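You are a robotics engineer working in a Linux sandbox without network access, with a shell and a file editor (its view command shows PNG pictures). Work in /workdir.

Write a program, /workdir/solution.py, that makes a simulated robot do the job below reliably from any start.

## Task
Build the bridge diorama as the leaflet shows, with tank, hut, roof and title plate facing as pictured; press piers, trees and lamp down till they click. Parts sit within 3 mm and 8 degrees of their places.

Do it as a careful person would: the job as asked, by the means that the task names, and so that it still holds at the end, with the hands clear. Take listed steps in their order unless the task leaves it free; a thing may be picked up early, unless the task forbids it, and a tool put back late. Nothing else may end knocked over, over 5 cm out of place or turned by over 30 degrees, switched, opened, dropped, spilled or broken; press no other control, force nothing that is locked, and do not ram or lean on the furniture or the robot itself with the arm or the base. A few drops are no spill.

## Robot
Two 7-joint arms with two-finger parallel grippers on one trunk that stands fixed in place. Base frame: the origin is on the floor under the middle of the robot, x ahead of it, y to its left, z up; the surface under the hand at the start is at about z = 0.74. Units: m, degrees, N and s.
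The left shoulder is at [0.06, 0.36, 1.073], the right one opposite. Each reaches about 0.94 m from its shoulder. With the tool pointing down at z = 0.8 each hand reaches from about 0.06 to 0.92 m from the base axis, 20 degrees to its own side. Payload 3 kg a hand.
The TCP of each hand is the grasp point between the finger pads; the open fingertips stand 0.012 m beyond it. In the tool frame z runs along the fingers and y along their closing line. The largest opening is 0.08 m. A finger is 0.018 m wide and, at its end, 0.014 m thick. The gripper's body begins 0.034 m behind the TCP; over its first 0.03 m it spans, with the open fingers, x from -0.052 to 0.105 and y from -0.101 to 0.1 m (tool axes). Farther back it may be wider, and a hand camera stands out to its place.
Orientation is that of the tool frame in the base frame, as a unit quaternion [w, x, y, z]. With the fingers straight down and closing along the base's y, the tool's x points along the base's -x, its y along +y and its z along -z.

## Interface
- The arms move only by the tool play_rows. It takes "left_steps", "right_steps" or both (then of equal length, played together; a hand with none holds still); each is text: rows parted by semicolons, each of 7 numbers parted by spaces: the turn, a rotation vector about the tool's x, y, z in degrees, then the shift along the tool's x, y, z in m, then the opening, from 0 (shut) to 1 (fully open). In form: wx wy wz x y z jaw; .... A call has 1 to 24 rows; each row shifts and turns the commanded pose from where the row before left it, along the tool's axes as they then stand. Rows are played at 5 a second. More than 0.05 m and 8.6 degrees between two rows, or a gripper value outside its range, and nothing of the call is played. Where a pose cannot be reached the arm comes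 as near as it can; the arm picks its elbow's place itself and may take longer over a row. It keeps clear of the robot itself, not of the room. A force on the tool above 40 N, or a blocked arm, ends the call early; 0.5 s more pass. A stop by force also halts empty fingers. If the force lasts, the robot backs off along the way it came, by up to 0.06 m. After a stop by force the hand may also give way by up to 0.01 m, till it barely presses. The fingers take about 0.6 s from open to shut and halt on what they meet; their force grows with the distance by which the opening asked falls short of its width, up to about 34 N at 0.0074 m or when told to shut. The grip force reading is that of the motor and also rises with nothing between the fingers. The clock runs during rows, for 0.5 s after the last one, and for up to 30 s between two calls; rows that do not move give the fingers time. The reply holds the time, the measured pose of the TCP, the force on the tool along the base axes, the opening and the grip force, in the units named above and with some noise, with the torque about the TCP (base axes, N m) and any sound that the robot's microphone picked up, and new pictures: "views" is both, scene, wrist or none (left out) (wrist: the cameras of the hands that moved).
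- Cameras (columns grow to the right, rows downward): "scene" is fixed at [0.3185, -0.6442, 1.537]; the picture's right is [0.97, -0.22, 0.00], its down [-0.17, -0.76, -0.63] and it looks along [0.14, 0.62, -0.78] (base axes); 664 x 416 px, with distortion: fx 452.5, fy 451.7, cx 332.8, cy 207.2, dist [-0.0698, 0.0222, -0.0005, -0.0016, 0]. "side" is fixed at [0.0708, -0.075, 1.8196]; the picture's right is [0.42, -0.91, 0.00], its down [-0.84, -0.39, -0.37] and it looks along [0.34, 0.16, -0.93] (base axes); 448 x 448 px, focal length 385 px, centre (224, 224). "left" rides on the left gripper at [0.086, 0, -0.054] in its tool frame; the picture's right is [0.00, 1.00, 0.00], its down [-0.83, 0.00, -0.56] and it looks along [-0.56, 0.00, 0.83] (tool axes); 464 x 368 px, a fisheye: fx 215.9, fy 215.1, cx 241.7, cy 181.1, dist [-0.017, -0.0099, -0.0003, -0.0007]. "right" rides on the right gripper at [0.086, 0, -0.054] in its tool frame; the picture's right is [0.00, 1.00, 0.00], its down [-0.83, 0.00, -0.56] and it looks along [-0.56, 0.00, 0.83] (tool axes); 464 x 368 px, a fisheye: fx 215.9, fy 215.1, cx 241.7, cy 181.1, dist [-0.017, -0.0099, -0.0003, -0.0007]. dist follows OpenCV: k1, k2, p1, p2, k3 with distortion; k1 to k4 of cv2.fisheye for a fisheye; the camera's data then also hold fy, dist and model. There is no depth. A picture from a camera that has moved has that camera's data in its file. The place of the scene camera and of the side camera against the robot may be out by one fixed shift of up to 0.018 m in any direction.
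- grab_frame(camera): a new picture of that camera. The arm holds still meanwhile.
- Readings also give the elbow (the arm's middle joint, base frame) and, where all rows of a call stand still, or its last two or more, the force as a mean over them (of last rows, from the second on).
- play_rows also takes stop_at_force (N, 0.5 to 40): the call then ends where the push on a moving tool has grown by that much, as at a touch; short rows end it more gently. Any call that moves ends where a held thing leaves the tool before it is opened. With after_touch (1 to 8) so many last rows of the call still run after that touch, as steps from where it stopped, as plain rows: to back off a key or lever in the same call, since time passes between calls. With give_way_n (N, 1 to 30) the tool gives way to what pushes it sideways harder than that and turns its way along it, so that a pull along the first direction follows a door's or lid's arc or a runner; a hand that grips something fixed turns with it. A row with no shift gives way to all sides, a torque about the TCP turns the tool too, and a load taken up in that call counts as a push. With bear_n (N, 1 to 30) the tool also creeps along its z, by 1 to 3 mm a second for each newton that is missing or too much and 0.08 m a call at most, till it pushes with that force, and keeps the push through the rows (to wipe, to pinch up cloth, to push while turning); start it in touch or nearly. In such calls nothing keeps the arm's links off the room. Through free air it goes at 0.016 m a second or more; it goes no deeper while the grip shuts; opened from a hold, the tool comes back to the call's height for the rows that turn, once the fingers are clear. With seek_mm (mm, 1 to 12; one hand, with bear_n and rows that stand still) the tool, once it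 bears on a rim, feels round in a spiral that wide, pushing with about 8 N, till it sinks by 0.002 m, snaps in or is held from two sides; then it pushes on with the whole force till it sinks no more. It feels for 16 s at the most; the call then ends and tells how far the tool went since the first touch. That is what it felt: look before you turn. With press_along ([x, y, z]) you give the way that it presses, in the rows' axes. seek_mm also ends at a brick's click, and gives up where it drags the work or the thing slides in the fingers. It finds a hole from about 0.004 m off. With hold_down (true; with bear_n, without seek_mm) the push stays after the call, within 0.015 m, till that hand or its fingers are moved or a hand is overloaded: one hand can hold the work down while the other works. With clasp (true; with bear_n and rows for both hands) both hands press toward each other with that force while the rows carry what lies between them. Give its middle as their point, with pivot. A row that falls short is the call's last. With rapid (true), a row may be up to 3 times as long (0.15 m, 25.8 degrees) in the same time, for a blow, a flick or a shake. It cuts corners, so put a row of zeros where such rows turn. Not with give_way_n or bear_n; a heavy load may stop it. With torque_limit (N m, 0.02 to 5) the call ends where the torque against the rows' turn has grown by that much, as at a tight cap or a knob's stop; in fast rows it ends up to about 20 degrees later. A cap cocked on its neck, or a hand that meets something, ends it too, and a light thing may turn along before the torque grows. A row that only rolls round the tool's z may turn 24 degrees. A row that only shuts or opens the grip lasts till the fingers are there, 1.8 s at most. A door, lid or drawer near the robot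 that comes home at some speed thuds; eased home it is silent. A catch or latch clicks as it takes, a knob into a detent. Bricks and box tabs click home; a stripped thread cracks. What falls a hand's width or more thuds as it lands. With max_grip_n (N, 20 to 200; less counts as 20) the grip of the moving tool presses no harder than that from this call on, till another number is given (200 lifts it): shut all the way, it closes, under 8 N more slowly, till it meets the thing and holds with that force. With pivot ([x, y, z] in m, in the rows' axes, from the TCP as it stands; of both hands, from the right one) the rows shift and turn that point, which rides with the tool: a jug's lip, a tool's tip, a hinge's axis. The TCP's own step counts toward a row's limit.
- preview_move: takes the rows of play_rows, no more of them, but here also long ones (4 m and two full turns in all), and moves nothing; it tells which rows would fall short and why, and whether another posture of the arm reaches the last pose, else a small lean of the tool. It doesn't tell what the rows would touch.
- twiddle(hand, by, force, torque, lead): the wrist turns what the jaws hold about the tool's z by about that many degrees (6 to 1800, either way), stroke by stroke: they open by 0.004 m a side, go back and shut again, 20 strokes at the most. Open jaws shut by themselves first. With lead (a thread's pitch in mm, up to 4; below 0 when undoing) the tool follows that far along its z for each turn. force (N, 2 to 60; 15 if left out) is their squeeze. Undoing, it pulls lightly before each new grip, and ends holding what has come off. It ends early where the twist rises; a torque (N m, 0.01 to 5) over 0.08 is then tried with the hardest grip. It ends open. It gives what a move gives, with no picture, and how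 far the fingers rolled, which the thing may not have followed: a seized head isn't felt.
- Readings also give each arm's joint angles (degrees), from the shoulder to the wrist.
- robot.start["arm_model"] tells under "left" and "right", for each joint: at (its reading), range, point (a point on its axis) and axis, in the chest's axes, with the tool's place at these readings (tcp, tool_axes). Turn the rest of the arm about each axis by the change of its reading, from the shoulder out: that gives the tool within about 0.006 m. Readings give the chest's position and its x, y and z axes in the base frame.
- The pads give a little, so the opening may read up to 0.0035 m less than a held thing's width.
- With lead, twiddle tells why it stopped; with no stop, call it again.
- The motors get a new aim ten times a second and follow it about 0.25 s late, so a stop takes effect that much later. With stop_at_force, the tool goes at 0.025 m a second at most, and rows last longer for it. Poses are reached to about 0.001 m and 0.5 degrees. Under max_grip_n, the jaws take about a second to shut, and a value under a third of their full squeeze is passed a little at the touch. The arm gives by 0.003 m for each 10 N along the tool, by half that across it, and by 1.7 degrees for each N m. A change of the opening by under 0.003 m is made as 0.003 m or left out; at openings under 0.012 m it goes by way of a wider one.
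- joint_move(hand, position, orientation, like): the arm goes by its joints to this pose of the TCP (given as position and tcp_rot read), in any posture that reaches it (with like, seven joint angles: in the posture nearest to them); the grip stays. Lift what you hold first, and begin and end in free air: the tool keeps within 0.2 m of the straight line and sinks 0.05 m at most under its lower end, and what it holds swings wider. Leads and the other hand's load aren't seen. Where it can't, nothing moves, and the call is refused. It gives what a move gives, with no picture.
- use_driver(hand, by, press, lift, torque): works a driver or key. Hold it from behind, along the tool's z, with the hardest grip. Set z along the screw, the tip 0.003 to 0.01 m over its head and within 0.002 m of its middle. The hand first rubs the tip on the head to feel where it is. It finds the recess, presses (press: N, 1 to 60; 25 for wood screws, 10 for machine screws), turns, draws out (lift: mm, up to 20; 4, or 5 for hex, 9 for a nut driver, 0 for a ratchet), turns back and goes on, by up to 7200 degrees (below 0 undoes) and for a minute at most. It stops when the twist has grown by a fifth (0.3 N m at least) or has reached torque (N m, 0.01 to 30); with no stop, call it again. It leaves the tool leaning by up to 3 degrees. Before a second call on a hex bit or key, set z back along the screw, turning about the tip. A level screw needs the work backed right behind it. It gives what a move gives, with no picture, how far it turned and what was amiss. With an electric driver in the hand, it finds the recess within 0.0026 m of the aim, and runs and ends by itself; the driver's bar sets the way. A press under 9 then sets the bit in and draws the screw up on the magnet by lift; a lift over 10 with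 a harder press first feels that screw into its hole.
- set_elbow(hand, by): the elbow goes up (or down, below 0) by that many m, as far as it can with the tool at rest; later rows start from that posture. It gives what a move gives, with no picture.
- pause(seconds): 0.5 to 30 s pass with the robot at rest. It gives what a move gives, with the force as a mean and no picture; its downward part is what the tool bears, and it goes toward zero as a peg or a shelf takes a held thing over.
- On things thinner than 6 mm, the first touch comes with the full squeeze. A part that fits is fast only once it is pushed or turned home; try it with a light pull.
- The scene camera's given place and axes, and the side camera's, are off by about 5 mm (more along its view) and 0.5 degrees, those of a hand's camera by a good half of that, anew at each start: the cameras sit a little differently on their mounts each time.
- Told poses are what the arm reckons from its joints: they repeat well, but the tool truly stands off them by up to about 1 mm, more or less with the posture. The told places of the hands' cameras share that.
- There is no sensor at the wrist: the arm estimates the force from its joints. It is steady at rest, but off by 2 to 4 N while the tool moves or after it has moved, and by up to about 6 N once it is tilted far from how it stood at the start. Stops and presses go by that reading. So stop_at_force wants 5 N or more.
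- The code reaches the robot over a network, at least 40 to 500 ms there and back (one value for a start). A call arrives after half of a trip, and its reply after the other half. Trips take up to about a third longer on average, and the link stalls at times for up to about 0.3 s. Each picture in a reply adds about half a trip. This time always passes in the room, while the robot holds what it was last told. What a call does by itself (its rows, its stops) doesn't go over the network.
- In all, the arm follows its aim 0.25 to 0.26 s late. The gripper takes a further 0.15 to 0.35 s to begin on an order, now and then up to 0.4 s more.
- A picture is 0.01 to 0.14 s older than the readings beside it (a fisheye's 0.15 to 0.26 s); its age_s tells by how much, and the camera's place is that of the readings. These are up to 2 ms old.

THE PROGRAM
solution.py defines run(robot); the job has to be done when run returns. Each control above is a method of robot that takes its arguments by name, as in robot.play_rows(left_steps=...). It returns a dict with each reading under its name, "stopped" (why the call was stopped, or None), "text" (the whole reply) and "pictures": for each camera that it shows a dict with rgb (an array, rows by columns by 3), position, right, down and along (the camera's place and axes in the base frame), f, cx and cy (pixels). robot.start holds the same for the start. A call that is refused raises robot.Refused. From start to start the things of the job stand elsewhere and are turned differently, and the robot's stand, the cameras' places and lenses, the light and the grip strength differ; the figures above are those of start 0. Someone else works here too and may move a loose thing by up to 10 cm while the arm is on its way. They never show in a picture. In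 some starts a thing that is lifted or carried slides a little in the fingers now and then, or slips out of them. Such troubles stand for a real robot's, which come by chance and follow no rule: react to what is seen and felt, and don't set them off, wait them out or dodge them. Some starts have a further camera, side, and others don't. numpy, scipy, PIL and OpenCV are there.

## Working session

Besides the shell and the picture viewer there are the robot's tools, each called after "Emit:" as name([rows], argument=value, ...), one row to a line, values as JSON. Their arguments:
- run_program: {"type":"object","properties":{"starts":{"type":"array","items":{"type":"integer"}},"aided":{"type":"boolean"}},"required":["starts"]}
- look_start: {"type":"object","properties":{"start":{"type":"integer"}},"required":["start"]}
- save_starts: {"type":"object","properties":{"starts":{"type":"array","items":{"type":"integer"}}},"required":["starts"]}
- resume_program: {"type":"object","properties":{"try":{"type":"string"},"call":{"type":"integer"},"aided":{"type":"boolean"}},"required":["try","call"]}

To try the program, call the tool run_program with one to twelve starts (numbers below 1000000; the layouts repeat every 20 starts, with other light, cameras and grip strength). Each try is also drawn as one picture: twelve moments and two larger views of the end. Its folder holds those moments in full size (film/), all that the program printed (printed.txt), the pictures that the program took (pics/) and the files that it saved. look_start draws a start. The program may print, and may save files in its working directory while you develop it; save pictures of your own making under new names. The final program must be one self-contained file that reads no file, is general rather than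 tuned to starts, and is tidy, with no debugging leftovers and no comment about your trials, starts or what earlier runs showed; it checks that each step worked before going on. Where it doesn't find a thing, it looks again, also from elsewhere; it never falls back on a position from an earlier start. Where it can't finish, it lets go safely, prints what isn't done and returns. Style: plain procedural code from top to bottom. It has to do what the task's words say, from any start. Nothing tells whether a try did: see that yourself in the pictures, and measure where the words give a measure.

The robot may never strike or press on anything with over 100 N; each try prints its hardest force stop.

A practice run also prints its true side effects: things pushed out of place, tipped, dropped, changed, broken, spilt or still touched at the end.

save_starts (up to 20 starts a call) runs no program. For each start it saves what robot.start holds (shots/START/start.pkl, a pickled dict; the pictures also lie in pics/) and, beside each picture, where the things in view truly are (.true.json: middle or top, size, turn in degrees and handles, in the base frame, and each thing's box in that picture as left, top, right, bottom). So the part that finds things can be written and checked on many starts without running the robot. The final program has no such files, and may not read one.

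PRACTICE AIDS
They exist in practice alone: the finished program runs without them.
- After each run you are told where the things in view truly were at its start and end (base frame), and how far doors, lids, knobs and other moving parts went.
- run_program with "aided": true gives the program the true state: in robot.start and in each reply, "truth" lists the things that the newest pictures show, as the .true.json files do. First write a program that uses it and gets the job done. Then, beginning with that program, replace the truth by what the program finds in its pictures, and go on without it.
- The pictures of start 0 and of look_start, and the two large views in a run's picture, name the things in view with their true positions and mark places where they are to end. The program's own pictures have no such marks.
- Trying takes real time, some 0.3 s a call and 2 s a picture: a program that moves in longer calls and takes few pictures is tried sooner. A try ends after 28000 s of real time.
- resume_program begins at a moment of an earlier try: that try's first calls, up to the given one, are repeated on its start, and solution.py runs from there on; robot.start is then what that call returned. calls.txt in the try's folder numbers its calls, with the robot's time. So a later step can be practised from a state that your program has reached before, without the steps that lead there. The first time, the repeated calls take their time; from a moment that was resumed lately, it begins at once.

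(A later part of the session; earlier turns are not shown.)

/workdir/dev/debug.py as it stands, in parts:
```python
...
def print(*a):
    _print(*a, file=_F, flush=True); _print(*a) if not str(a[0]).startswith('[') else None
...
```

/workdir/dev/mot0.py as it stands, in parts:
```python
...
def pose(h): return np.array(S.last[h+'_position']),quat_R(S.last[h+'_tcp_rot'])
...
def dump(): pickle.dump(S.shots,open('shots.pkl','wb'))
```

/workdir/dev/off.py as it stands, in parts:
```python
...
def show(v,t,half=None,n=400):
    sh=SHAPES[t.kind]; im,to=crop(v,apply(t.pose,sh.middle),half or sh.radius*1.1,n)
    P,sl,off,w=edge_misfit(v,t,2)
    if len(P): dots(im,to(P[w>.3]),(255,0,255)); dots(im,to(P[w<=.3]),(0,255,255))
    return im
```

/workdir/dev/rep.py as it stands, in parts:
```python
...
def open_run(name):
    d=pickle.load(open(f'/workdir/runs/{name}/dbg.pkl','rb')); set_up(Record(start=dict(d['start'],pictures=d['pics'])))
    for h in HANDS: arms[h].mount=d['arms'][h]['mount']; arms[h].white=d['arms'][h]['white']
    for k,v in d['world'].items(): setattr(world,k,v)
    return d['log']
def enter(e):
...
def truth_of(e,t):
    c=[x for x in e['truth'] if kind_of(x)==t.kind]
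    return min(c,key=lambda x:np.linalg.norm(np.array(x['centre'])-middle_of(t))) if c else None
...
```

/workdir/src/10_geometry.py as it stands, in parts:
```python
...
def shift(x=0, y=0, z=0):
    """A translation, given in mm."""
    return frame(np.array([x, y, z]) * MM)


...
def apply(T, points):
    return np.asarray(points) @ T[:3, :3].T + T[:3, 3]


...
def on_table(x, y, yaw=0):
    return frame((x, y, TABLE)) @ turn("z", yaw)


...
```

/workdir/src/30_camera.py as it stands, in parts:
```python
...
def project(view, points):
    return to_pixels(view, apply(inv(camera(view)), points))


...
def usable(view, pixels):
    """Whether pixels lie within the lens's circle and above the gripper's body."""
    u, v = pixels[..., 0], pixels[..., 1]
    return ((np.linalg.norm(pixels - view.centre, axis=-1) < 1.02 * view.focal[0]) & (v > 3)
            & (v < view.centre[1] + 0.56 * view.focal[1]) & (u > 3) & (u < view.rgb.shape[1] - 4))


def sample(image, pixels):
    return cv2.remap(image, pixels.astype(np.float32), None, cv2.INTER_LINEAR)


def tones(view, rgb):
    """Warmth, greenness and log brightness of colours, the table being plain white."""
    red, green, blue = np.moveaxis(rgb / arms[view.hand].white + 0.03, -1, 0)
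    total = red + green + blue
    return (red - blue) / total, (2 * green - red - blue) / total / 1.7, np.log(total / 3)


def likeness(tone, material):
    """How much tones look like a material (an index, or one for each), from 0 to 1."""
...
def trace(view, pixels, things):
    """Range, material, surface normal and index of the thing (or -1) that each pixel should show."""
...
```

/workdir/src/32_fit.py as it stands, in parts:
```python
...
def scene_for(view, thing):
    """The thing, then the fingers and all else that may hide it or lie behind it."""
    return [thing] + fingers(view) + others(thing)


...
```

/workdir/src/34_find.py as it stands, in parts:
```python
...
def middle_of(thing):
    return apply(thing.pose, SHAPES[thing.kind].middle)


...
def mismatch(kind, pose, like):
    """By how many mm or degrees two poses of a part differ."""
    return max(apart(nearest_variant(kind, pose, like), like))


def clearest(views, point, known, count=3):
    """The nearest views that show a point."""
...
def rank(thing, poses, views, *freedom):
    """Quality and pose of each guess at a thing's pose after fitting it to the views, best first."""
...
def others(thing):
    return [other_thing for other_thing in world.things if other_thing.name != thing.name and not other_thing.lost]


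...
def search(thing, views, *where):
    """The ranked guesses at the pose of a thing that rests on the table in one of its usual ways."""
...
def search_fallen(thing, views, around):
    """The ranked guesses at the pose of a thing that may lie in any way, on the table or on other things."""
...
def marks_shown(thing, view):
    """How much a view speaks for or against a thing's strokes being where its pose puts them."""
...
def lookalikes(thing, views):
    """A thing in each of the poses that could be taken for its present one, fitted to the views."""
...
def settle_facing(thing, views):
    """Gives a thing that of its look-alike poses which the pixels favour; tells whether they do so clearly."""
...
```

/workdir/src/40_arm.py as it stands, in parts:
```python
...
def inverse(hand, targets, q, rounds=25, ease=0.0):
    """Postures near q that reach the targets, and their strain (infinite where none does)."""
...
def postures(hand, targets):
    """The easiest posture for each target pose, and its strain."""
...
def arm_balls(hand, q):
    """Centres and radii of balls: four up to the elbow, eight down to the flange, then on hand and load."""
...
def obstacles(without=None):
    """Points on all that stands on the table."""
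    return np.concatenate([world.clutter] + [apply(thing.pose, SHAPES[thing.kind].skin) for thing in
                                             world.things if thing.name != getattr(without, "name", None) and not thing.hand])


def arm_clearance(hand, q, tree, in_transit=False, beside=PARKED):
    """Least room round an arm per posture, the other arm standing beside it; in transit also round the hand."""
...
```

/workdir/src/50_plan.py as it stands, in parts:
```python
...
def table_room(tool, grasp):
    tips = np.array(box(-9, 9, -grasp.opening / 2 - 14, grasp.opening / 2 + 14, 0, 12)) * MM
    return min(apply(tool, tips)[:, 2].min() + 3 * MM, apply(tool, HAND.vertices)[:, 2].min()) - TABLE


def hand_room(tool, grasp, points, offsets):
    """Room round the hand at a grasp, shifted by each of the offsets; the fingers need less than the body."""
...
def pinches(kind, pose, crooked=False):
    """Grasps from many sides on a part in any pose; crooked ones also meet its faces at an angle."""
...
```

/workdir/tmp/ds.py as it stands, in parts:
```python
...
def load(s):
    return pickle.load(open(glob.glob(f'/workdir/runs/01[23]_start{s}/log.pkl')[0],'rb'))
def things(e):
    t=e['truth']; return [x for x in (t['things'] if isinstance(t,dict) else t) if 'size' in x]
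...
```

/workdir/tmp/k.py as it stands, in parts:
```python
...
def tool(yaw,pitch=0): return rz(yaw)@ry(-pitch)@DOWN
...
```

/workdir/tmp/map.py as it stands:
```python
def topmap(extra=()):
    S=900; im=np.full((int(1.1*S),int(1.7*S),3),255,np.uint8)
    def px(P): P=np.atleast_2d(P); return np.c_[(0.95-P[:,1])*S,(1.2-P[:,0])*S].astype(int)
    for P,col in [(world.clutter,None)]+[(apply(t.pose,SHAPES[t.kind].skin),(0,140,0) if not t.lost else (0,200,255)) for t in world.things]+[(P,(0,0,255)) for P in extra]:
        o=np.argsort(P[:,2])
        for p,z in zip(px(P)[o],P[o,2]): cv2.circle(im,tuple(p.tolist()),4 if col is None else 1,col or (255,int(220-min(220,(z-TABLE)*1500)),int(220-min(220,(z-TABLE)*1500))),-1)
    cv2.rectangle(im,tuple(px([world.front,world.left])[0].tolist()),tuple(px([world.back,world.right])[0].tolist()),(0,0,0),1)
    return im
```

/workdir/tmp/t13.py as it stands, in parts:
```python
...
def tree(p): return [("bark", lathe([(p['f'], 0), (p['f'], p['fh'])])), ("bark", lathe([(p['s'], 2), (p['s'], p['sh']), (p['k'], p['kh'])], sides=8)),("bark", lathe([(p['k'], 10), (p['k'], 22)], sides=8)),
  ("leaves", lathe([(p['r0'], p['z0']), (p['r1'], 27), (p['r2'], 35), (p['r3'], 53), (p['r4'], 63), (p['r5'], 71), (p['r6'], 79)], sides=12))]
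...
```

View /workdir/tmp/a.png

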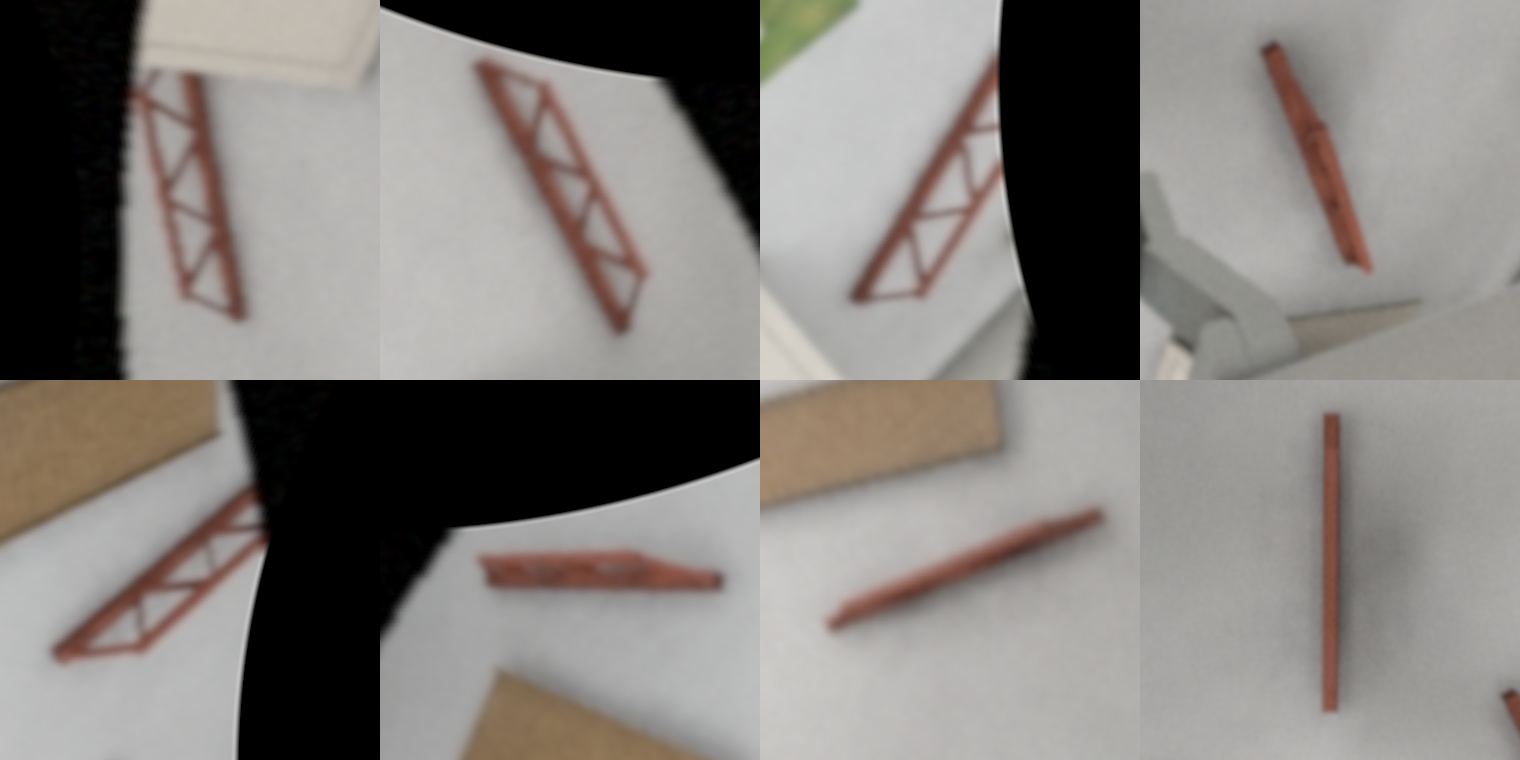

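```bash
cd /workdir && export OMP_NUM_THREADS=1 OPENBLAS_NUM_THREADS=1 && ls runs | tr '\n' ' '; cat > tmp/t87.py <<'E'
# qualities from afar (true, and best false) and from near
exec(open('/workdir/dev/rep.py').read())
runs=sorted(glob.glob('runs/022_*')+glob.glob('runs/020_*')+glob.glob('runs/018_*')+glob.glob('runs/017_*'))[int(sys.argv[1])::2]
for run in runs:
    try: L=open_run(run[5:])
    except Exception: continue
    n=next(i for i,e in enumerate(L) if 'survey' not in e['stack'] and len(e['things'])>5); views=[enter(e) for e in L[:n]]; enter(L[n])
    far={};false={};near={}
    for t in world.things[2:]:
        far[t.kind]=min(far.get(t.kind,9),rank(t,[t.pose],clearest(views,middle_of(t),others(t)))[0][0])
    for k in far:
        r=search(Record(kind=k,name=99,lost=False),views); false[k]=r[0][0] if r else 0
    for e in L[n:]:
        if e['stack'][-1]=='pick':
            v=enter(e); T=v.tool@shift(z=70); t=min([t for t in world.things[2:] if t.seat is None],key=lambda t:np.linalg.norm(middle_of(t)-T[:3,3])); x=truth_of(e,t)
            if x and np.linalg.norm(middle_of(t)-x['centre'])<0.004: near[t.kind]=min(near.get(t.kind,9),rank(t,[t.pose],[v])[0][0])
    print(run[5:].ljust(12),' | '.join(f"{k[:4]} {far.get(k,0)*100:2.0f} {false.get(k,0)*100:2.0f} {near.get(k,0)*100:2.0f}" for k in list(LOOKS)[2:]),flush=True)
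E
(python tmp/t87.py 0 > tmp/o0 2>&1 & python tmp/t87.py 1 > tmp/o1 2>&1; wait); echo; sort tmp/o0 tmp/o1
```

```text
002_start1 003_start0 004_start0 005_start0 006_start0 007_start0 008_start0 009_start0 010_start0 012_start0 012_start1 012_start2 012_start3 012_start4 012_start5 012_start6 012_start7 012_start8 012_start9 013_start10 013_start11 013_start12 013_start13 013_start14 013_start15 013_start16 013_start17 013_start18 013_start19 014_start0 014_start1 015_start0 015_start10 015_start2 015_start3 015_start4 015_start5 015_start6 015_start7 015_start8 015_start9 016_start0 016_start11 016_start12 016_start13 016_start14 016_start15 016_start16 016_start17 016_start18 016_start19 016_start5 016_start8 017_start21 017_start22 017_start23 017_start24 017_start26 017_start27 017_start29 017_start31 017_start34 017_start35 017_start37 017_start38 018_start20 018_start25 018_start28 018_start30 018_start32 018_start33 018_start36 018_start39 019_start40 019_start41 020_start40 020_start41 021_start41 022_start42 022_start43 022_start44 022_start45 022_start46 022_start47 022_start48 022_start49 022_start50 022_start51 023_start50 024_start50 025_start50 026_start50 
017_start21  deck 68  0 54 | tank 62 28 66 | roof 55  0 50 | trus 38  0 48 | plat 58  0 69 | tree 61 24  0 | pier 70 50 60 | hut 49 24 54 | lamp 56 28  0
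017_start22  deck 68  0 48 | tank 69 28 73 | roof 56  0 63 | trus 45  0 45 | plat 63  0 79 | tree 62  0 57 | pier 73 50 54 | hut 64 29 72 | lamp 61 29 73
017_start23  deck 70  0 50 | tank 67 33 77 | roof 66  0 53 | trus 40  0 49 | plat 63  0 54 | tree 64 16 58 | pier 69 50 57 | hut 63 28 63 | lamp 63 35 71
017_start24  deck 68  0 56 | tank 73 29 73 | roof 63  0  0 | trus 45  0 52 | plat 72  0 71 | tree 60 18  0 | pier 71 43 66 | hut 31 59  0 | lamp 63 27  0
017_start26  deck 70  0 55 | tank 61 36 72 | roof 60  0 63 | trus 45  0 53 | plat 63  0 70 | tree 60 14 60 | pier 70 50 54 | hut 46 21 55 | lamp 54 33 72
017_start27  deck 68  0 56 | tank 70 37 77 | roof 56  0 74 | trus 53  0 53 | plat 50  0 71 | tree 65 16 55 | pier 73 49 63 | hut 46 28 75 | lamp 57 27 71
017_start29  deck 67  0 52 | tank 70 31 72 | roof 65  0 71 | trus 44  0 50 | plat 70  0 73 | tree 59  0 57 | pier 72 47 66 | hut 76 18 75 | lamp 63 30 68
017_start31  deck 67  0 58 | tank 65 39 70 | roof 60  0  0 | trus 47  0 48 | plat 68  0 68 | tree 62 16  0 | pier 71 52 59 | hut 61 29  0 | lamp 55 36  0
017_start34  deck 59  0 51 | tank 69 34 69 | roof 60  0 66 | trus 40  0 49 | plat 70  0 57 | tree 56 18 70 | pier 67 44 63 | hut 68 28 56 | lamp 62 33 69
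017_start35  deck 69  0 56 | tank 72 29 78 | roof 59  0  0 | trus 44  0 50 | plat 69  0 75 | tree 62  0  0 | pier 69 45 54 | hut 30 58  0 | lamp 57 23  0
017_start37  deck 61  0 55 | tank 69 27 72 | roof 54  0 67 | trus 44  0 45 | plat 55  0 77 | tree 60 20 64 | pier 76 51 49 | hut 61 31 55 | lamp 70 22 70
017_start38  deck 68  0 62 | tank 71 29 72 | roof 65  0 71 | trus 54  0 51 | plat 65  0 67 | tree 63 19 70 | pier 75 44 58 | hut 72 29 78 | lamp 64 33 74
018_start20  deck 67  0 56 | tank 67 36 49 | roof 71  0 60 | trus 47  0 49 | plat 52  0 69 | tree 62 13  0 | pier 73 49 59 | hut 74 31 72 | lamp 66 22 72
018_start25  deck 61  0 61 | tank 68 30  0 | roof 69  0  0 | trus 45  0  0 | plat 76  0  0 | tree 61  0  0 | pier 69 47 53 | hut 63 19  0 | lamp 74 30  0
018_start28  deck 57  0 60 | tank 70 36 72 | roof 54  0 57 | trus 42  0 48 | plat 58  0 70 | tree 65 18 58 | pier 75 51 68 | hut 68 15 65 | lamp 64 24 72
018_start30  deck 65  0 51 | tank 67 31 62 | roof 61  0 60 | trus 45  0 50 | plat 64  0 55 | tree 56 16 55 | pier 70 46 62 | hut 68 30 37 | lamp 53 31 60
018_start32  deck 67  0 54 | tank 70 29 63 | roof 59  0  0 | trus 49  0 49 | plat 62  0 33 | tree 66  0  0 | pier 74 48 58 | hut 58 20 76 | lamp 64 15  0
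018_start33  deck 69  0 58 | tank 70 40 74 | roof 54  0 67 | trus 53  0 45 | plat 63 17 52 | tree 60  9 55 | pier 77 52 52 | hut 71 32 38 | lamp 63 29 65
018_start36  deck 64  0 56 | tank 66 35 74 | roof 62  0 60 | trus 50  0 53 | plat 67  0 76 | tree 66 17 54 | pier 75 45 55 | hut 52 34 65 | lamp 59 34 74
018_start39  deck 63  0 56 | tank 74 26 64 | roof 64  0 64 | trus 48  0 47 | plat 75  0 61 | tree 63  0 57 | pier 72 43 64 | hut 68 22 70 | lamp 67 25 72
020_start40  deck 61  0 64 | tank 67 36 76 | roof 69  0 64 | trus 47  0 53 | plat 51  0 78 | tree 63 17 57 | pier 71 50 55 | hut 70 29 71 | lamp 66 22 73
020_start41  deck 72  0 60 | tank 65 29 69 | roof 61  0 64 | trus 43  0 51 | plat 69  0 70 | tree 61  0 55 | pier 73 48 61 | hut 56 21 57 | lamp 62 25 77
022_start42  deck 67  0 55 | tank 69 30 75 | roof 53  0 60 | trus 48  0 55 | plat 65  0 77 | tree 63  0 61 | pier 68 48 59 | hut 64 17 73 | lamp 60 29 75
022_start43  deck 67  0 50 | tank 69 30 76 | roof 65  0  0 | trus 40 32 46 | plat 59  0  0 | tree 61 17  0 | pier 59 44 46 | hut 58 32  0 | lamp 60 33  0
022_start44  deck 64  0 54 | tank 71 26 74 | roof 63  0 69 | trus 43  0 52 | plat 64  0 71 | tree 59 20 56 | pier 70 43 66 | hut 57 17 68 | lamp 62 27 72
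022_start45  deck 59  0 56 | tank 66 29 72 | roof 67  0  0 | trus 43  0 54 | plat 72  0 66 | tree 59  0  0 | pier 68 38 53 | hut 59 18 33 | lamp 69 23  0
022_start46  deck 71  0 59 | tank 67 38 73 | roof 63  0 65 | trus 45  0 51 | plat 66  0 73 | tree 66 16 65 | pier 74 49 55 | hut 52 29 73 | lamp 58 27 73
022_start47  deck 67  0 57 | tank 71 36 75 | roof 58  0 68 | trus 47  0 52 | plat 51  0 72 | tree 65 14 58 | pier 74 45 51 | hut 63 27 72 | lamp 56 22 71
022_start48  deck 57  0 56 | tank 67 35 73 | roof 50  0 64 | trus 39  0 51 | plat 54  0 75 | tree 60 15 57 | pier 71 48 66 | hut 67 31 72 | lamp 61 25 73
022_start49  deck 65  0 51 | tank 70 29 73 | roof 59  0 65 | trus 44  0 48 | plat 57  0 69 | tree 59 16 63 | pier 72 40 51 | hut 41 33 57 | lamp  0  0 69
022_start50  deck 71  0 54 | tank 66 33 76 | roof 65  0 71 | trus 45  0 50 | plat 62  0 76 | tree 63 18 57 | pier 72 46 52 | hut 68 27 72 | lamp 52 31 71
022_start51  deck 66  0 61 | tank 68 40 76 | roof 68  0 72 | trus 51  0 53 | plat 67  0 77 | tree 68 13 73 | pier 71 47 59 | hut 65 31 72 | lamp 61 28 70
```

```bash
cd /workdir && export OMP_NUM_THREADS=1 OPENBLAS_NUM_THREADS=1 && grep -h "PLAN hut" runs/01[56]_start5/log.txt | cut -c1-160; cat > tmp/t84.py <<'E'
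exec(open('/workdir/dev/rep.py').read()); exec(open('/workdir/tmp/map.py').read())
L=open_run('022_start45'); v=enter(L[56])
for h in HANDS: arms[h].q=np.radians(world.reading[h+'_joint angles'])
t=[t for t in world.things if t.kind=='hut' and t.seat is None][0]
im=topmap(); pic=cv2.imdecode(L[56]['pic']['rgb'],1)[...,::-1]; im[-368:,-464:]=pic
cv2.imwrite('tmp/a.png',im)
pts=obstacles(t); tree=cKDTree(pts); print(world.back)
for g in GRASPS['hut']+pinches('hut',t.pose):
    T=t.pose@g.pose; q,c=postures('right',[T]); ce,r=arm_balls('right',q); d=tree.query(ce[0])[0]-r
    H=[inverse('right',X[None],q,14,0.03)[1][0] for X in (T@shift(z=-70),shift(z=70)@T)]
    if c[0]<np.inf: print(T[:3,3],T[:3,2],T[:3,0],c,np.round(H,1),np.degrees(q[0,3]).round(),'arm',arm_clearance('right',q,tree)/MM,d[4:12].argmin()+4,'hand',round(hand_room(T,g,pts,np.outer(WAY,(0,0,1))*MM)/MM,1),round(hand_room(T,g,pts,np.outer(WAY,-T[:3,2])*MM)/MM,1),round(table_room(T,g)/MM,1))
E
python tmp/t84.py
```

```text
[250 450s p48] PLAN hut cpu 5.6: lay r 2.0 w56.6601101615135 tilt44 at [ 911.9 -137.3] gcost 4.5 > r 0.1 w56.6601101615135 tilt44 at [ 445.7 -140. ]
[268 489s p50] PLAN hut cpu 0.6: insert r 0.1 w36 tilt0 at [ 445.7 -140. ] gcost 0.0 > r 0.2 w36 tilt0 at [663.9 -20.5]
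[272 495s p51] PLAN hut cpu 0.6: insert r 0.1 w36 tilt0 at [ 427.2 -146.6] gcost 0.0 > r 0.2 w36 tilt0 at [663.9 -20.5]
1.08
[ 0.91 -0.14  0.76] [ 0.67  0.05 -0.74] [0.74 0.05 0.67] [0.64] [0.3 0.2] 46.0 arm [7.86] 7 hand -27.3 -26.5 4.2
[ 0.91 -0.14  0.77] [ 0.67  0.05 -0.74] [-0.74 -0.05 -0.67] [0.37] [0.2 0.2] 49.0 arm [22.69] 7 hand -27.3 -26.0 4.2
[ 0.91 -0.13  0.76] [ 0.67  0.05 -0.74] [0.74 0.05 0.67] [0.92] [0.2 0.2] 42.0 arm [17.92] 7 hand -29.1 -28.3 13.1
[ 0.91 -0.14  0.77] [ 0.67  0.05 -0.74] [0.74 0.05 0.67] [0.39] [0.3 0.2] 49.0 arm [22.32] 7 hand -27.7 -26.0 19.0
```

View /workdir/tmp/a.png

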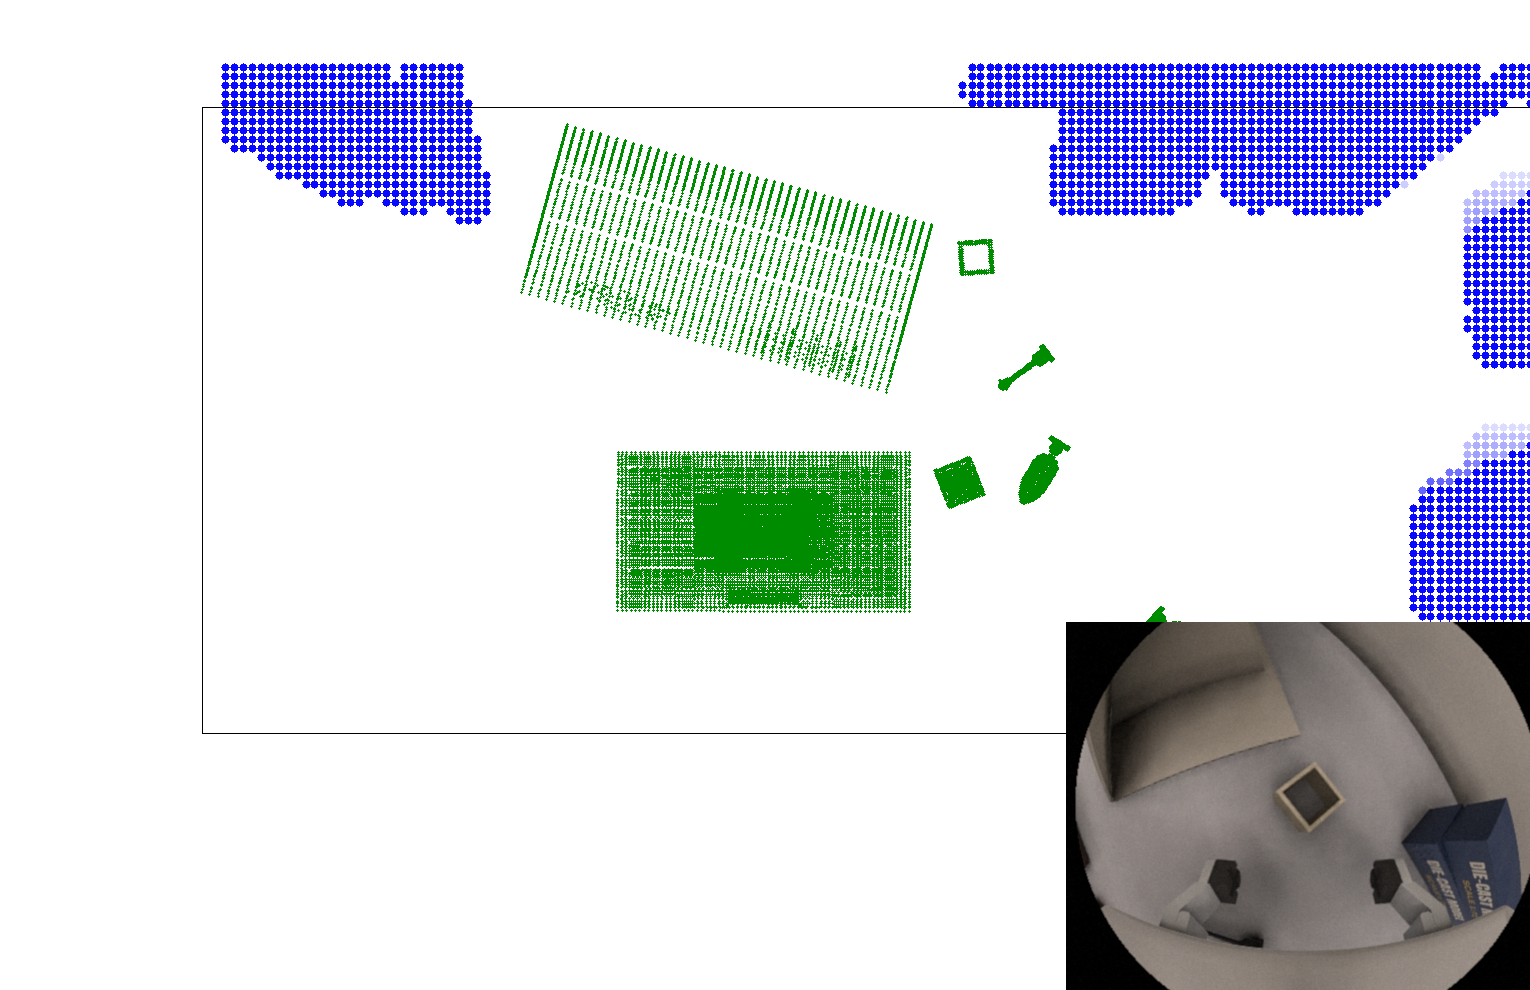

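```bash
cd /workdir && export OMP_NUM_THREADS=1 OPENBLAS_NUM_THREADS=1 && grep -n "p5[89]\]\|p6[0-5]\]" runs/022_start45/log.txt | cut -c1-150; cat > tmp/t88.py <<'E'
exec(open('/workdir/dev/rep.py').read())
L=open_run('022_start45'); views=[enter(e) for e in L[58:64]]; enter(L[58])
t=[t for t in world.things if t.kind=='hut'][0]; x=truth_of(L[58],t); print(x)
def d(p): return apply(p,SHAPES['hut'].middle),np.degrees(np.arccos(p[2,2])).round()
print('search',[(round(q,2),d(p)) for q,p in search(t,views[:4],middle_of(t),0.2)[:4]])
r=search_fallen(t,views[:4],middle_of(t)); print('fallen',[(round(q,2),d(p)) for q,p in r[:4]])
t.pose=r[0][1]; t.tumbled=True
for n in (4,5,6):
    g=lookalikes(t,views[:n]); print([(round(x.quality,2),d(x.pose)[1]) for x in g]); print(settle_facing(t,views[:n]),d(t.pose))
tr=Record(kind='hut',name=t.name,pose=on_table(*x['centre'][:2],x['yaw'])); print('true',rank(tr,[tr.pose],views[:4])[0][0],rank(tr,[tr.pose],views)[0][0])
cv2.imwrite('tmp/a.png',np.vstack([np.hstack([show(v,u,0.045,260) for v in views]) for u in (t,tr)]))
E
python tmp/t88.py
```

```text
110:[306 480s p58]   load gap 36.3 slid [-0.4  0.5 -0.6] est-true [12.5  6.9  2.4] yaw 34.6 tilt 0.2/8
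111:[323 502s p62]   facing False est-true [-0.7  1.6  1. ]  tilt 90.0/0
112:[326 517s p63]   facing False est-true [ 0.3 -0.1  1. ]  tilt 90.0/0
113:[329 528s p64]   facing True est-true [ 0.4 -0.2  1. ]  tilt 90.0/0
114:[329 528s p64]   examined hut True cpu 32 at [ 440.7 -140. ] est-true [ 0.4 -0.2  1. ]  tilt 90.0/0
115:[329 528s p64] PLAN hut cpu 4.2: pass r 0.1 w34.00000000024303 tilt0 at [ 435.7 -162.5] gcost 0.2 > 
116:[333 550s p65]   spot hut True cpu 0.2 est-true [-1.  -0.1  1. ]  tilt 90.0/0
117:[336 555s p65]     shut right gap 35.9
118:[337 556s p65]   pick True gap 35.9
{'name': 'guard hut', 'centre': [0.428, -0.147, 0.757], 'size': [0.036, 0.036, 0.034], 'yaw': -155.0, 'tilt': 0, 'foot_top_z': [0.74, 0.774]}
search [(0.59, (array([ 0.43, -0.15,  0.76]), np.float64(0.0))), (0.57, (array([ 0.43, -0.15,  0.76]), np.float64(0.0))), (0.57, (array([ 0.43, -0.15,  0.76]), np.float64(0.0))), (0.56, (array([ 0.43, -0.15,  0.76]), np.float64(0.0)))]
fallen [(0.63, (array([ 0.43, -0.15,  0.76]), np.float64(nan))), (0.59, (array([ 0.43, -0.15,  0.76]), np.float64(nan))), (0.57, (array([ 0.43, -0.15,  0.76]), np.float64(nan))), (0.57, (array([ 0.43, -0.15,  0.76]), np.float64(nan)))]
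[(0.63, np.float64(nan)), (0.55, np.float64(nan)), (0.57, np.float64(0.0)), (0.59, np.float64(0.0)), (0.53, np.float64(90.0)), (0.46, np.float64(90.0)), (0.42, np.float64(90.0)), (0.47, np.float64(90.0)), (0.56, np.float64(nan)), (0.55, np.float64(nan)), (0.56, np.float64(nan)), (0.57, np.float64(nan)), (0.44, np.float64(90.0)), (0.45, np.float64(90.0)), (0.55, np.float64(90.0)), (0.46, np.float64(90.0)), (0.42, np.float64(90.0)), (0.48, np.float64(90.0)), (0.41, np.float64(90.0)), (0.39, np.float64(90.0)), (0.43, np.float64(90.0)), (0.4, np.float64(90.0)), (0.4, np.float64(90.0)), (0.48, np.float64(90.0))]
False (array([ 0.43, -0.15,  0.76]), np.float64(90.0))
[(0.51, np.float64(90.0)), (0.44, np.float64(90.0)), (0.42, np.float64(90.0)), (0.43, np.float64(90.0)), (0.57, np.float64(nan)), (0.57, np.float64(nan)), (0.55, np.float64(nan)), (0.56, np.float64(nan)), (0.41, np.float64(90.0)), (0.45, np.float64(90.0)), (0.52, np.float64(90.0)), (0.43, np.float64(90.0)), (0.56, np.float64(nan)), (0.58, np.float64(nan)), (0.63, np.float64(nan)), (0.55, np.float64(nan)), (0.47, np.float64(90.0)), (0.44, np.float64(90.0)), (0.4, np.float64(90.0)), (0.4, np.float64(90.0)), (0.48, np.float64(90.0)), (0.4, np.float64(90.0)), (0.39, np.float64(90.0)), (0.42, np.float64(90.0))]
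False (array([ 0.43, -0.15,  0.76]), np.float64(90.0))
[(0.53, np.float64(90.0)), (0.43, np.float64(90.0)), (0.41, np.float64(90.0)), (0.43, np.float64(90.0)), (0.56, np.float64(nan)), (0.57, np.float64(nan)), (0.58, np.float64(180.0)), (0.56, np.float64(180.0)), (0.41, np.float64(90.0)), (0.44, np.float64(90.0)), (0.51, np.float64(90.0)), (0.42, np.float64(90.0)), (0.65, np.float64(nan)), (0.57, np.float64(nan)), (0.58, np.float64(nan)), (0.57, np.float64(nan)), (0.49, np.float64(90.0)), (0.41, np.float64(90.0)), (0.4, np.float64(90.0)), (0.43, np.float64(90.0)), (0.49, np.float64(90.0)), (0.45, np.float64(90.0)), (0.4, np.float64(90.0)), (0.41, np.float64(90.0))]
True (array([ 0.43, -0.15,  0.76]), np.float64(90.0))
true 0.5790297602621297 0.5977833376654618/workdir/tmp/t88.py:4: RuntimeWarning: invalid value encountered in arccos
  def d(p): return apply(p,SHAPES['hut'].middle),np.degrees(np.arccos(p[2,2])).round()
```

View /workdir/tmp/a.png

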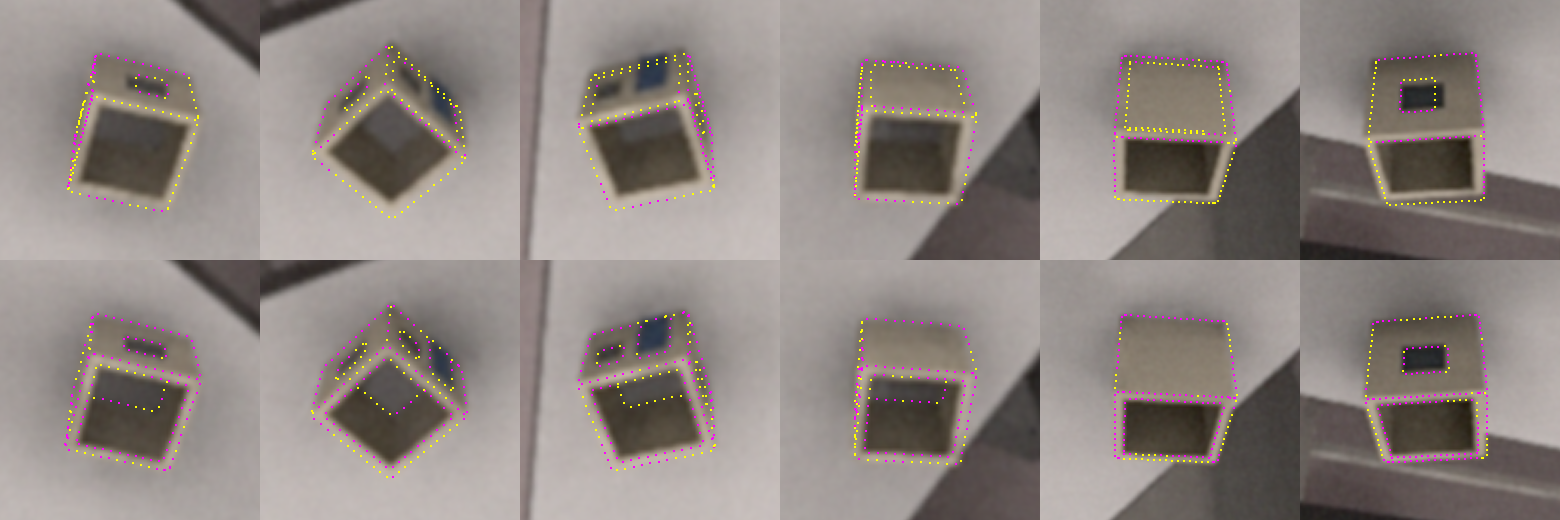

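```bash
cd /workdir && cat tmp/t71.py
```

```text
# replay examine calls: t71.py half kinds
exec(open('/workdir/dev/rep.py').read())
import re
kinds=sys.argv[2].split(','); out=[]
for f in sorted(glob.glob('runs/01[678]*/dbg.pkl')+glob.glob('runs/02*/dbg.pkl'))[int(sys.argv[1])::2]:
    run=f.split('/')[1]; ex=[]
    for l in open(f.replace('dbg.pkl','log.txt')):
        m=re.match(r'\[(\d+) \S+ p(\d+)\]   examined (\w+) (\w+) cpu \S+ at \[\s*(\S+)\s+([-\d.]+)\s*\] (.*)',l)
        if m and m[3] in kinds: ex.append((int(m[2]),m[3],m[4],np.array([float(m[5]),float(m[6]),740])*MM,m[7]))
    if not ex: continue
    L=open_run(run); last=0; seen=[]
    for n,kind,ok,at,old in ex:
        i=n
        while i>last and ('examine' in L[i-1]['stack'] or 'make_sure' in L[i-1]['stack']): i-=1
        last=n; idx=list(range(i,n))
        if len(idx)<2: continue
        vs=[enter(L[j]) for j in idx]; enter(L[idx[0]])
        part=[t for t in world.things if t.kind==kind and t.lost and t.handled]
        if not part: continue
        part=part[0]; xs=[x for j in idx for x in L[j]['truth'] if kind_of(x)==kind and np.linalg.norm((np.array(x['centre'])-at)[:2])<.2]
        if not xs: continue
        if seen.count(tuple(xs[0]['centre']))>1: continue
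        seen.append(tuple(xs[0]['centre']))
        first=[v for v in vs if 'make_sure' not in v.e['stack']]; t0=time.process_time()
        found=[(q+FLAT_BONUS,p) for q,p in search(part,first,at,.2)[:1]]+search_fallen(part,first,at)
        q,pose=max(found,key=lambda e:e[0],default=(0,None))
        if q<SEEN_FROM_NEAR: print(run,n,kind,'NOT SEEN %.2f'%q,'old',ok); continue
        part.pose=pose; part.tumbled=kind in TUMBLES; tl=lambda:math.degrees(math.acos(np.clip(part.pose[2,2],-1,1))); t1=tl()
        clear=settle_facing(part,first); t2=tl(); c2=None
        if not clear and len(vs)>len(first): c2=settle_facing(part,vs)
        x=min(xs,key=lambda x:np.linalg.norm(np.array(x['centre'])-middle_of(part)))
        print(run,n,kind,'q %.2f'%q,'tilt %.0f > %.0f %s > %.0f %s true %d'%(t1,t2,clear,tl(),c2,x['tilt']),(middle_of(part)-x['centre'])/MM,'z',x['centre'][2],'cpu %.0f'%(time.process_time()-t0),'BAD' if abs(tl()-x['tilt'])>8 else '','| old',old[-16:],flush=True)
```

```bash
cd /workdir && export OMP_NUM_THREADS=1 OPENBLAS_NUM_THREADS=1 && python - <<'E'
s=open('tmp/t71.py').read()
a=s.index("        clear=settle_facing")
s=s[:a]+'''        x=min(xs,key=lambda x:np.linalg.norm(np.array(x['centre'])-middle_of(part)))
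        if not part.tumbled: continue
        guesses=lookalikes(part,vs); px=[];mk=[]
        for view in vs:
            corners = np.concatenate([project(view, apply(guess.pose, SHAPES[part.kind].vertices)) for guess in guesses])
            (left, top), (right, bottom) = corners.min(0), corners.max(0)
            pixels = np.mgrid[left:right:1.5, top:bottom:1.5].reshape(2, -1).T
            tone = tones(view, sample(view.rgb, pixels[None])[0])
            px.append([likeness(tone, trace(view, pixels, scene_for(view, guess))[1]) @ usable(view, pixels) for guess in guesses])
            mk.append([marks_shown(guess, view) if part.kind in MARKS else 0 for guess in guesses])
        out.append(dict(run=run,n=n,kind=kind,x=x,q=np.array([g.quality for g in guesses]),px=np.array(px),mk=np.array(mk),poses=[g.pose for g in guesses]))
pickle.dump(out,open(f'tmp/votes{sys.argv[1]}.pkl','wb'))
'''
open('tmp/t89.py','w').write(s)
E
(timeout 570 python tmp/t89.py 0 hut,plate,deck > tmp/o0 2>&1 & timeout 570 python tmp/t89.py 1 hut,plate,deck > tmp/o1 2>&1; wait); cat tmp/o0 tmp/o1; ls -la tmp/votes*
```

```text
018_start33 247 hut NOT SEEN 0.34 old False
-rw-r--r-- 1 agent agent 84765 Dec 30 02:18 tmp/votes0.pkl
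-rw-r--r-- 1 agent agent 61338 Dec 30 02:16 tmp/votes1.pkl
```

```bash
cd /workdir && cat > tmp/t90.py <<'E'
exec(open('/workdir/dev/rep.py').read())
C=pickle.load(open('tmp/votes0.pkl','rb'))+pickle.load(open('tmp/votes1.pkl','rb'))
for c in C:
    tilt=np.array([math.degrees(math.acos(np.clip(p[2,2],-1,1))) for p in c['poses']]); ok=abs(tilt-c['x']['tilt'])<10
    if c['x']['tilt']<10:
        yaw=np.array([math.degrees(math.atan2(p[1,0],p[0,0])) for p in c['poses']]); n=180 if c['kind']=='deck' else 360
        ok&=abs((yaw-c['x']['yaw']+n/2)%n-n/2)<15
    o=[]
    for n in (4,len(c['px'])):
      for w in (250,500,1000):
        s=w*n*c['q']+c['px'][:n].sum(0)+300*c['mk'][:n].sum(0); b=s.argmax()
        m=s[b]-max([s[i] for i in range(len(s)) if mismatch(c['kind'],c['poses'][i],c['poses'][b])>20],default=0)
        o.append(f"{b:2d}{'+' if ok[b] else 'X'}{m:5.0f}")
    print(c['run'],c['n'],c['kind'],c['x']['tilt'],len(c['px']),' | '.join(o))
E
python tmp/t90.py
```

```text
016_start14 78 plate 0 4 14+  443 | 14+  561 |  0+  799 | 14+  443 | 14+  561 |  0+  799
016_start14 84 plate 90 5 14+   78 | 14+  216 | 14+  492 | 14+  189 | 14+  362 | 14+  707
016_start18 224 plate 90 5 14+  428 | 14+  563 | 14+  831 | 14+  547 | 14+  788 | 14+ 1128
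017_start34 88 deck 0 4  0+   16 |  0+   15 |  0+   11 |  0+   16 |  0+   15 |  0+   11
018_start20 49 deck 12 4  1+  555 |  1+  515 |  1+  437 |  1+  555 |  1+  515 |  1+  437
018_start20 304 plate 111 3  0+  232 |  0+  345 |  0+  522 |  0+  190 |  0+  300 |  0+  433
018_start20 321 hut 0 5  2+   12 |  2+    6 |  0X    6 |  2+  104 |  2+   96 |  2+   81
018_start28 52 deck 0 4  1+  450 |  1+  416 |  1+  347 |  1+  450 |  1+  416 |  1+  347
018_start28 103 plate 180 4  2+  249 |  2+  320 |  2+  463 |  2+  249 |  2+  320 |  2+  463
018_start28 117 hut 90 4  0+   78 |  0+  121 |  0+  206 |  0+   78 |  0+  121 |  0+  206
018_start28 123 hut 90 4  0+   56 |  0+   81 |  0+  132 |  0+   56 |  0+   81 |  0+  132
018_start28 128 hut 90 4  0+   45 |  0+   65 |  0+  107 |  0+   45 |  0+   65 |  0+  107
018_start28 134 hut 90 4  0+   56 |  0+   83 |  0+  139 |  0+   56 |  0+   83 |  0+  139
018_start32 45 deck 0 4  1+  419 |  1+  378 |  1+  295 |  1+  419 |  1+  378 |  1+  295
018_start32 90 plate 90 4 13+   64 | 13+  129 | 13+  257 | 13+   64 | 13+  129 | 13+  257
018_start32 96 plate 89 5 13+  306 | 13+  347 | 13+  431 | 13+  352 | 13+  412 | 13+  533
018_start32 101 plate 90 4  0+  154 |  0+  186 |  0+  251 |  0+  154 |  0+  186 |  0+  251
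018_start36 49 deck 21 4  1+  270 |  1+  210 |  1+   89 |  1+  270 |  1+  210 |  1+   89
018_start36 114 plate 111 4  0+   41 |  0+   52 |  0+   72 |  0+   41 |  0+   52 |  0+   72
018_start36 129 hut 90 5  0+  158 |  0+  229 |  0+  372 |  0+  411 |  0+  506 |  0+  695
020_start40 37 deck 0 4  1+  498 |  1+  474 |  1+  426 |  1+  498 |  1+  474 |  1+  426
022_start48 44 deck 4 4  1+  494 |  1+  504 |  1+  522 |  1+  494 |  1+  504 |  1+  522
022_start50 37 deck 0 4  1+  353 |  1+  303 |  1+  204 |  1+  353 |  1+  303 |  1+  204
022_start50 101 hut 84 4  0+   43 |  0+   75 |  0+  139 |  0+   43 |  0+   75 |  0+  139
022_start50 105 hut 84 4 20+   34 | 20+   54 | 20+   94 | 20+   34 | 20+   54 | 20+   94
016_start17 60 plate 111 4  0+  278 |  0+  461 |  0+  792 |  0+  278 |  0+  461 |  0+  792
017_start24 60 plate 90 4 13+  281 | 13+  306 | 13+  356 | 13+  281 | 13+  306 | 13+  356
017_start38 82 deck 0 4  0X  185 |  0X  196 |  0X  220 |  0X  185 |  0X  196 |  0X  220
018_start25 53 deck 3 4  0+  501 |  0+  544 |  0+  629 |  0+  501 |  0+  544 |  0+  629
018_start25 57 deck 3 4  1+  685 |  1+  665 |  1+  626 |  1+  685 |  1+  665 |  1+  626
018_start30 41 deck 2 3  1+  321 |  1+  270 |  1+  167 |  1+  334 |  1+  295 |  1+  218
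018_start30 322 plate 0 4  0+  130 |  0+  229 |  0+  409 |  0+  130 |  0+  229 |  0+  409
018_start30 330 plate 0 4  2+  143 |  2+  239 |  0+  438 |  2+  143 |  2+  239 |  0+  438
018_start30 348 hut 0 4 14+  276 | 14+  342 | 14+  472 | 14+  276 | 14+  342 | 14+  472
018_start30 381 hut 90 4  0+  290 |  0+  329 |  0+  405 |  0+  290 |  0+  329 |  0+  405
018_start33 57 deck 0 4  0+  643 |  0+  665 |  0+  710 |  0+  643 |  0+  665 |  0+  710
018_start33 106 plate 90 5 10+  161 | 14+  230 | 14+  291 | 10+  177 | 14+  308 | 14+  368
018_start33 110 plate 90 4  0+   71 |  0+  142 |  0+  220 |  0+   71 |  0+  142 |  0+  220
018_start33 263 hut 90 4 11+  109 | 11+  153 | 11+  239 | 11+  109 | 11+  153 | 11+  239
018_start39 44 deck 0 4  1+  556 |  1+  546 |  1+  526 |  1+  556 |  1+  546 |  1+  526
018_start39 307 plate 90 4  2+  220 | 14+  351 | 14+  612 |  2+  220 | 14+  351 | 14+  612
018_start39 312 plate 90 5  2+  403 | 14+  584 | 14+  945 | 14+  511 | 14+  737 | 14+ 1190
018_start39 318 plate 90 4  0+  277 |  0+  441 |  0+  770 |  0+  277 |  0+  441 |  0+  770
022_start45 64 hut 0 6  4X    8 |  0+   47 |  0+  285 |  0+   18 |  0+  196 |  0+  553
```

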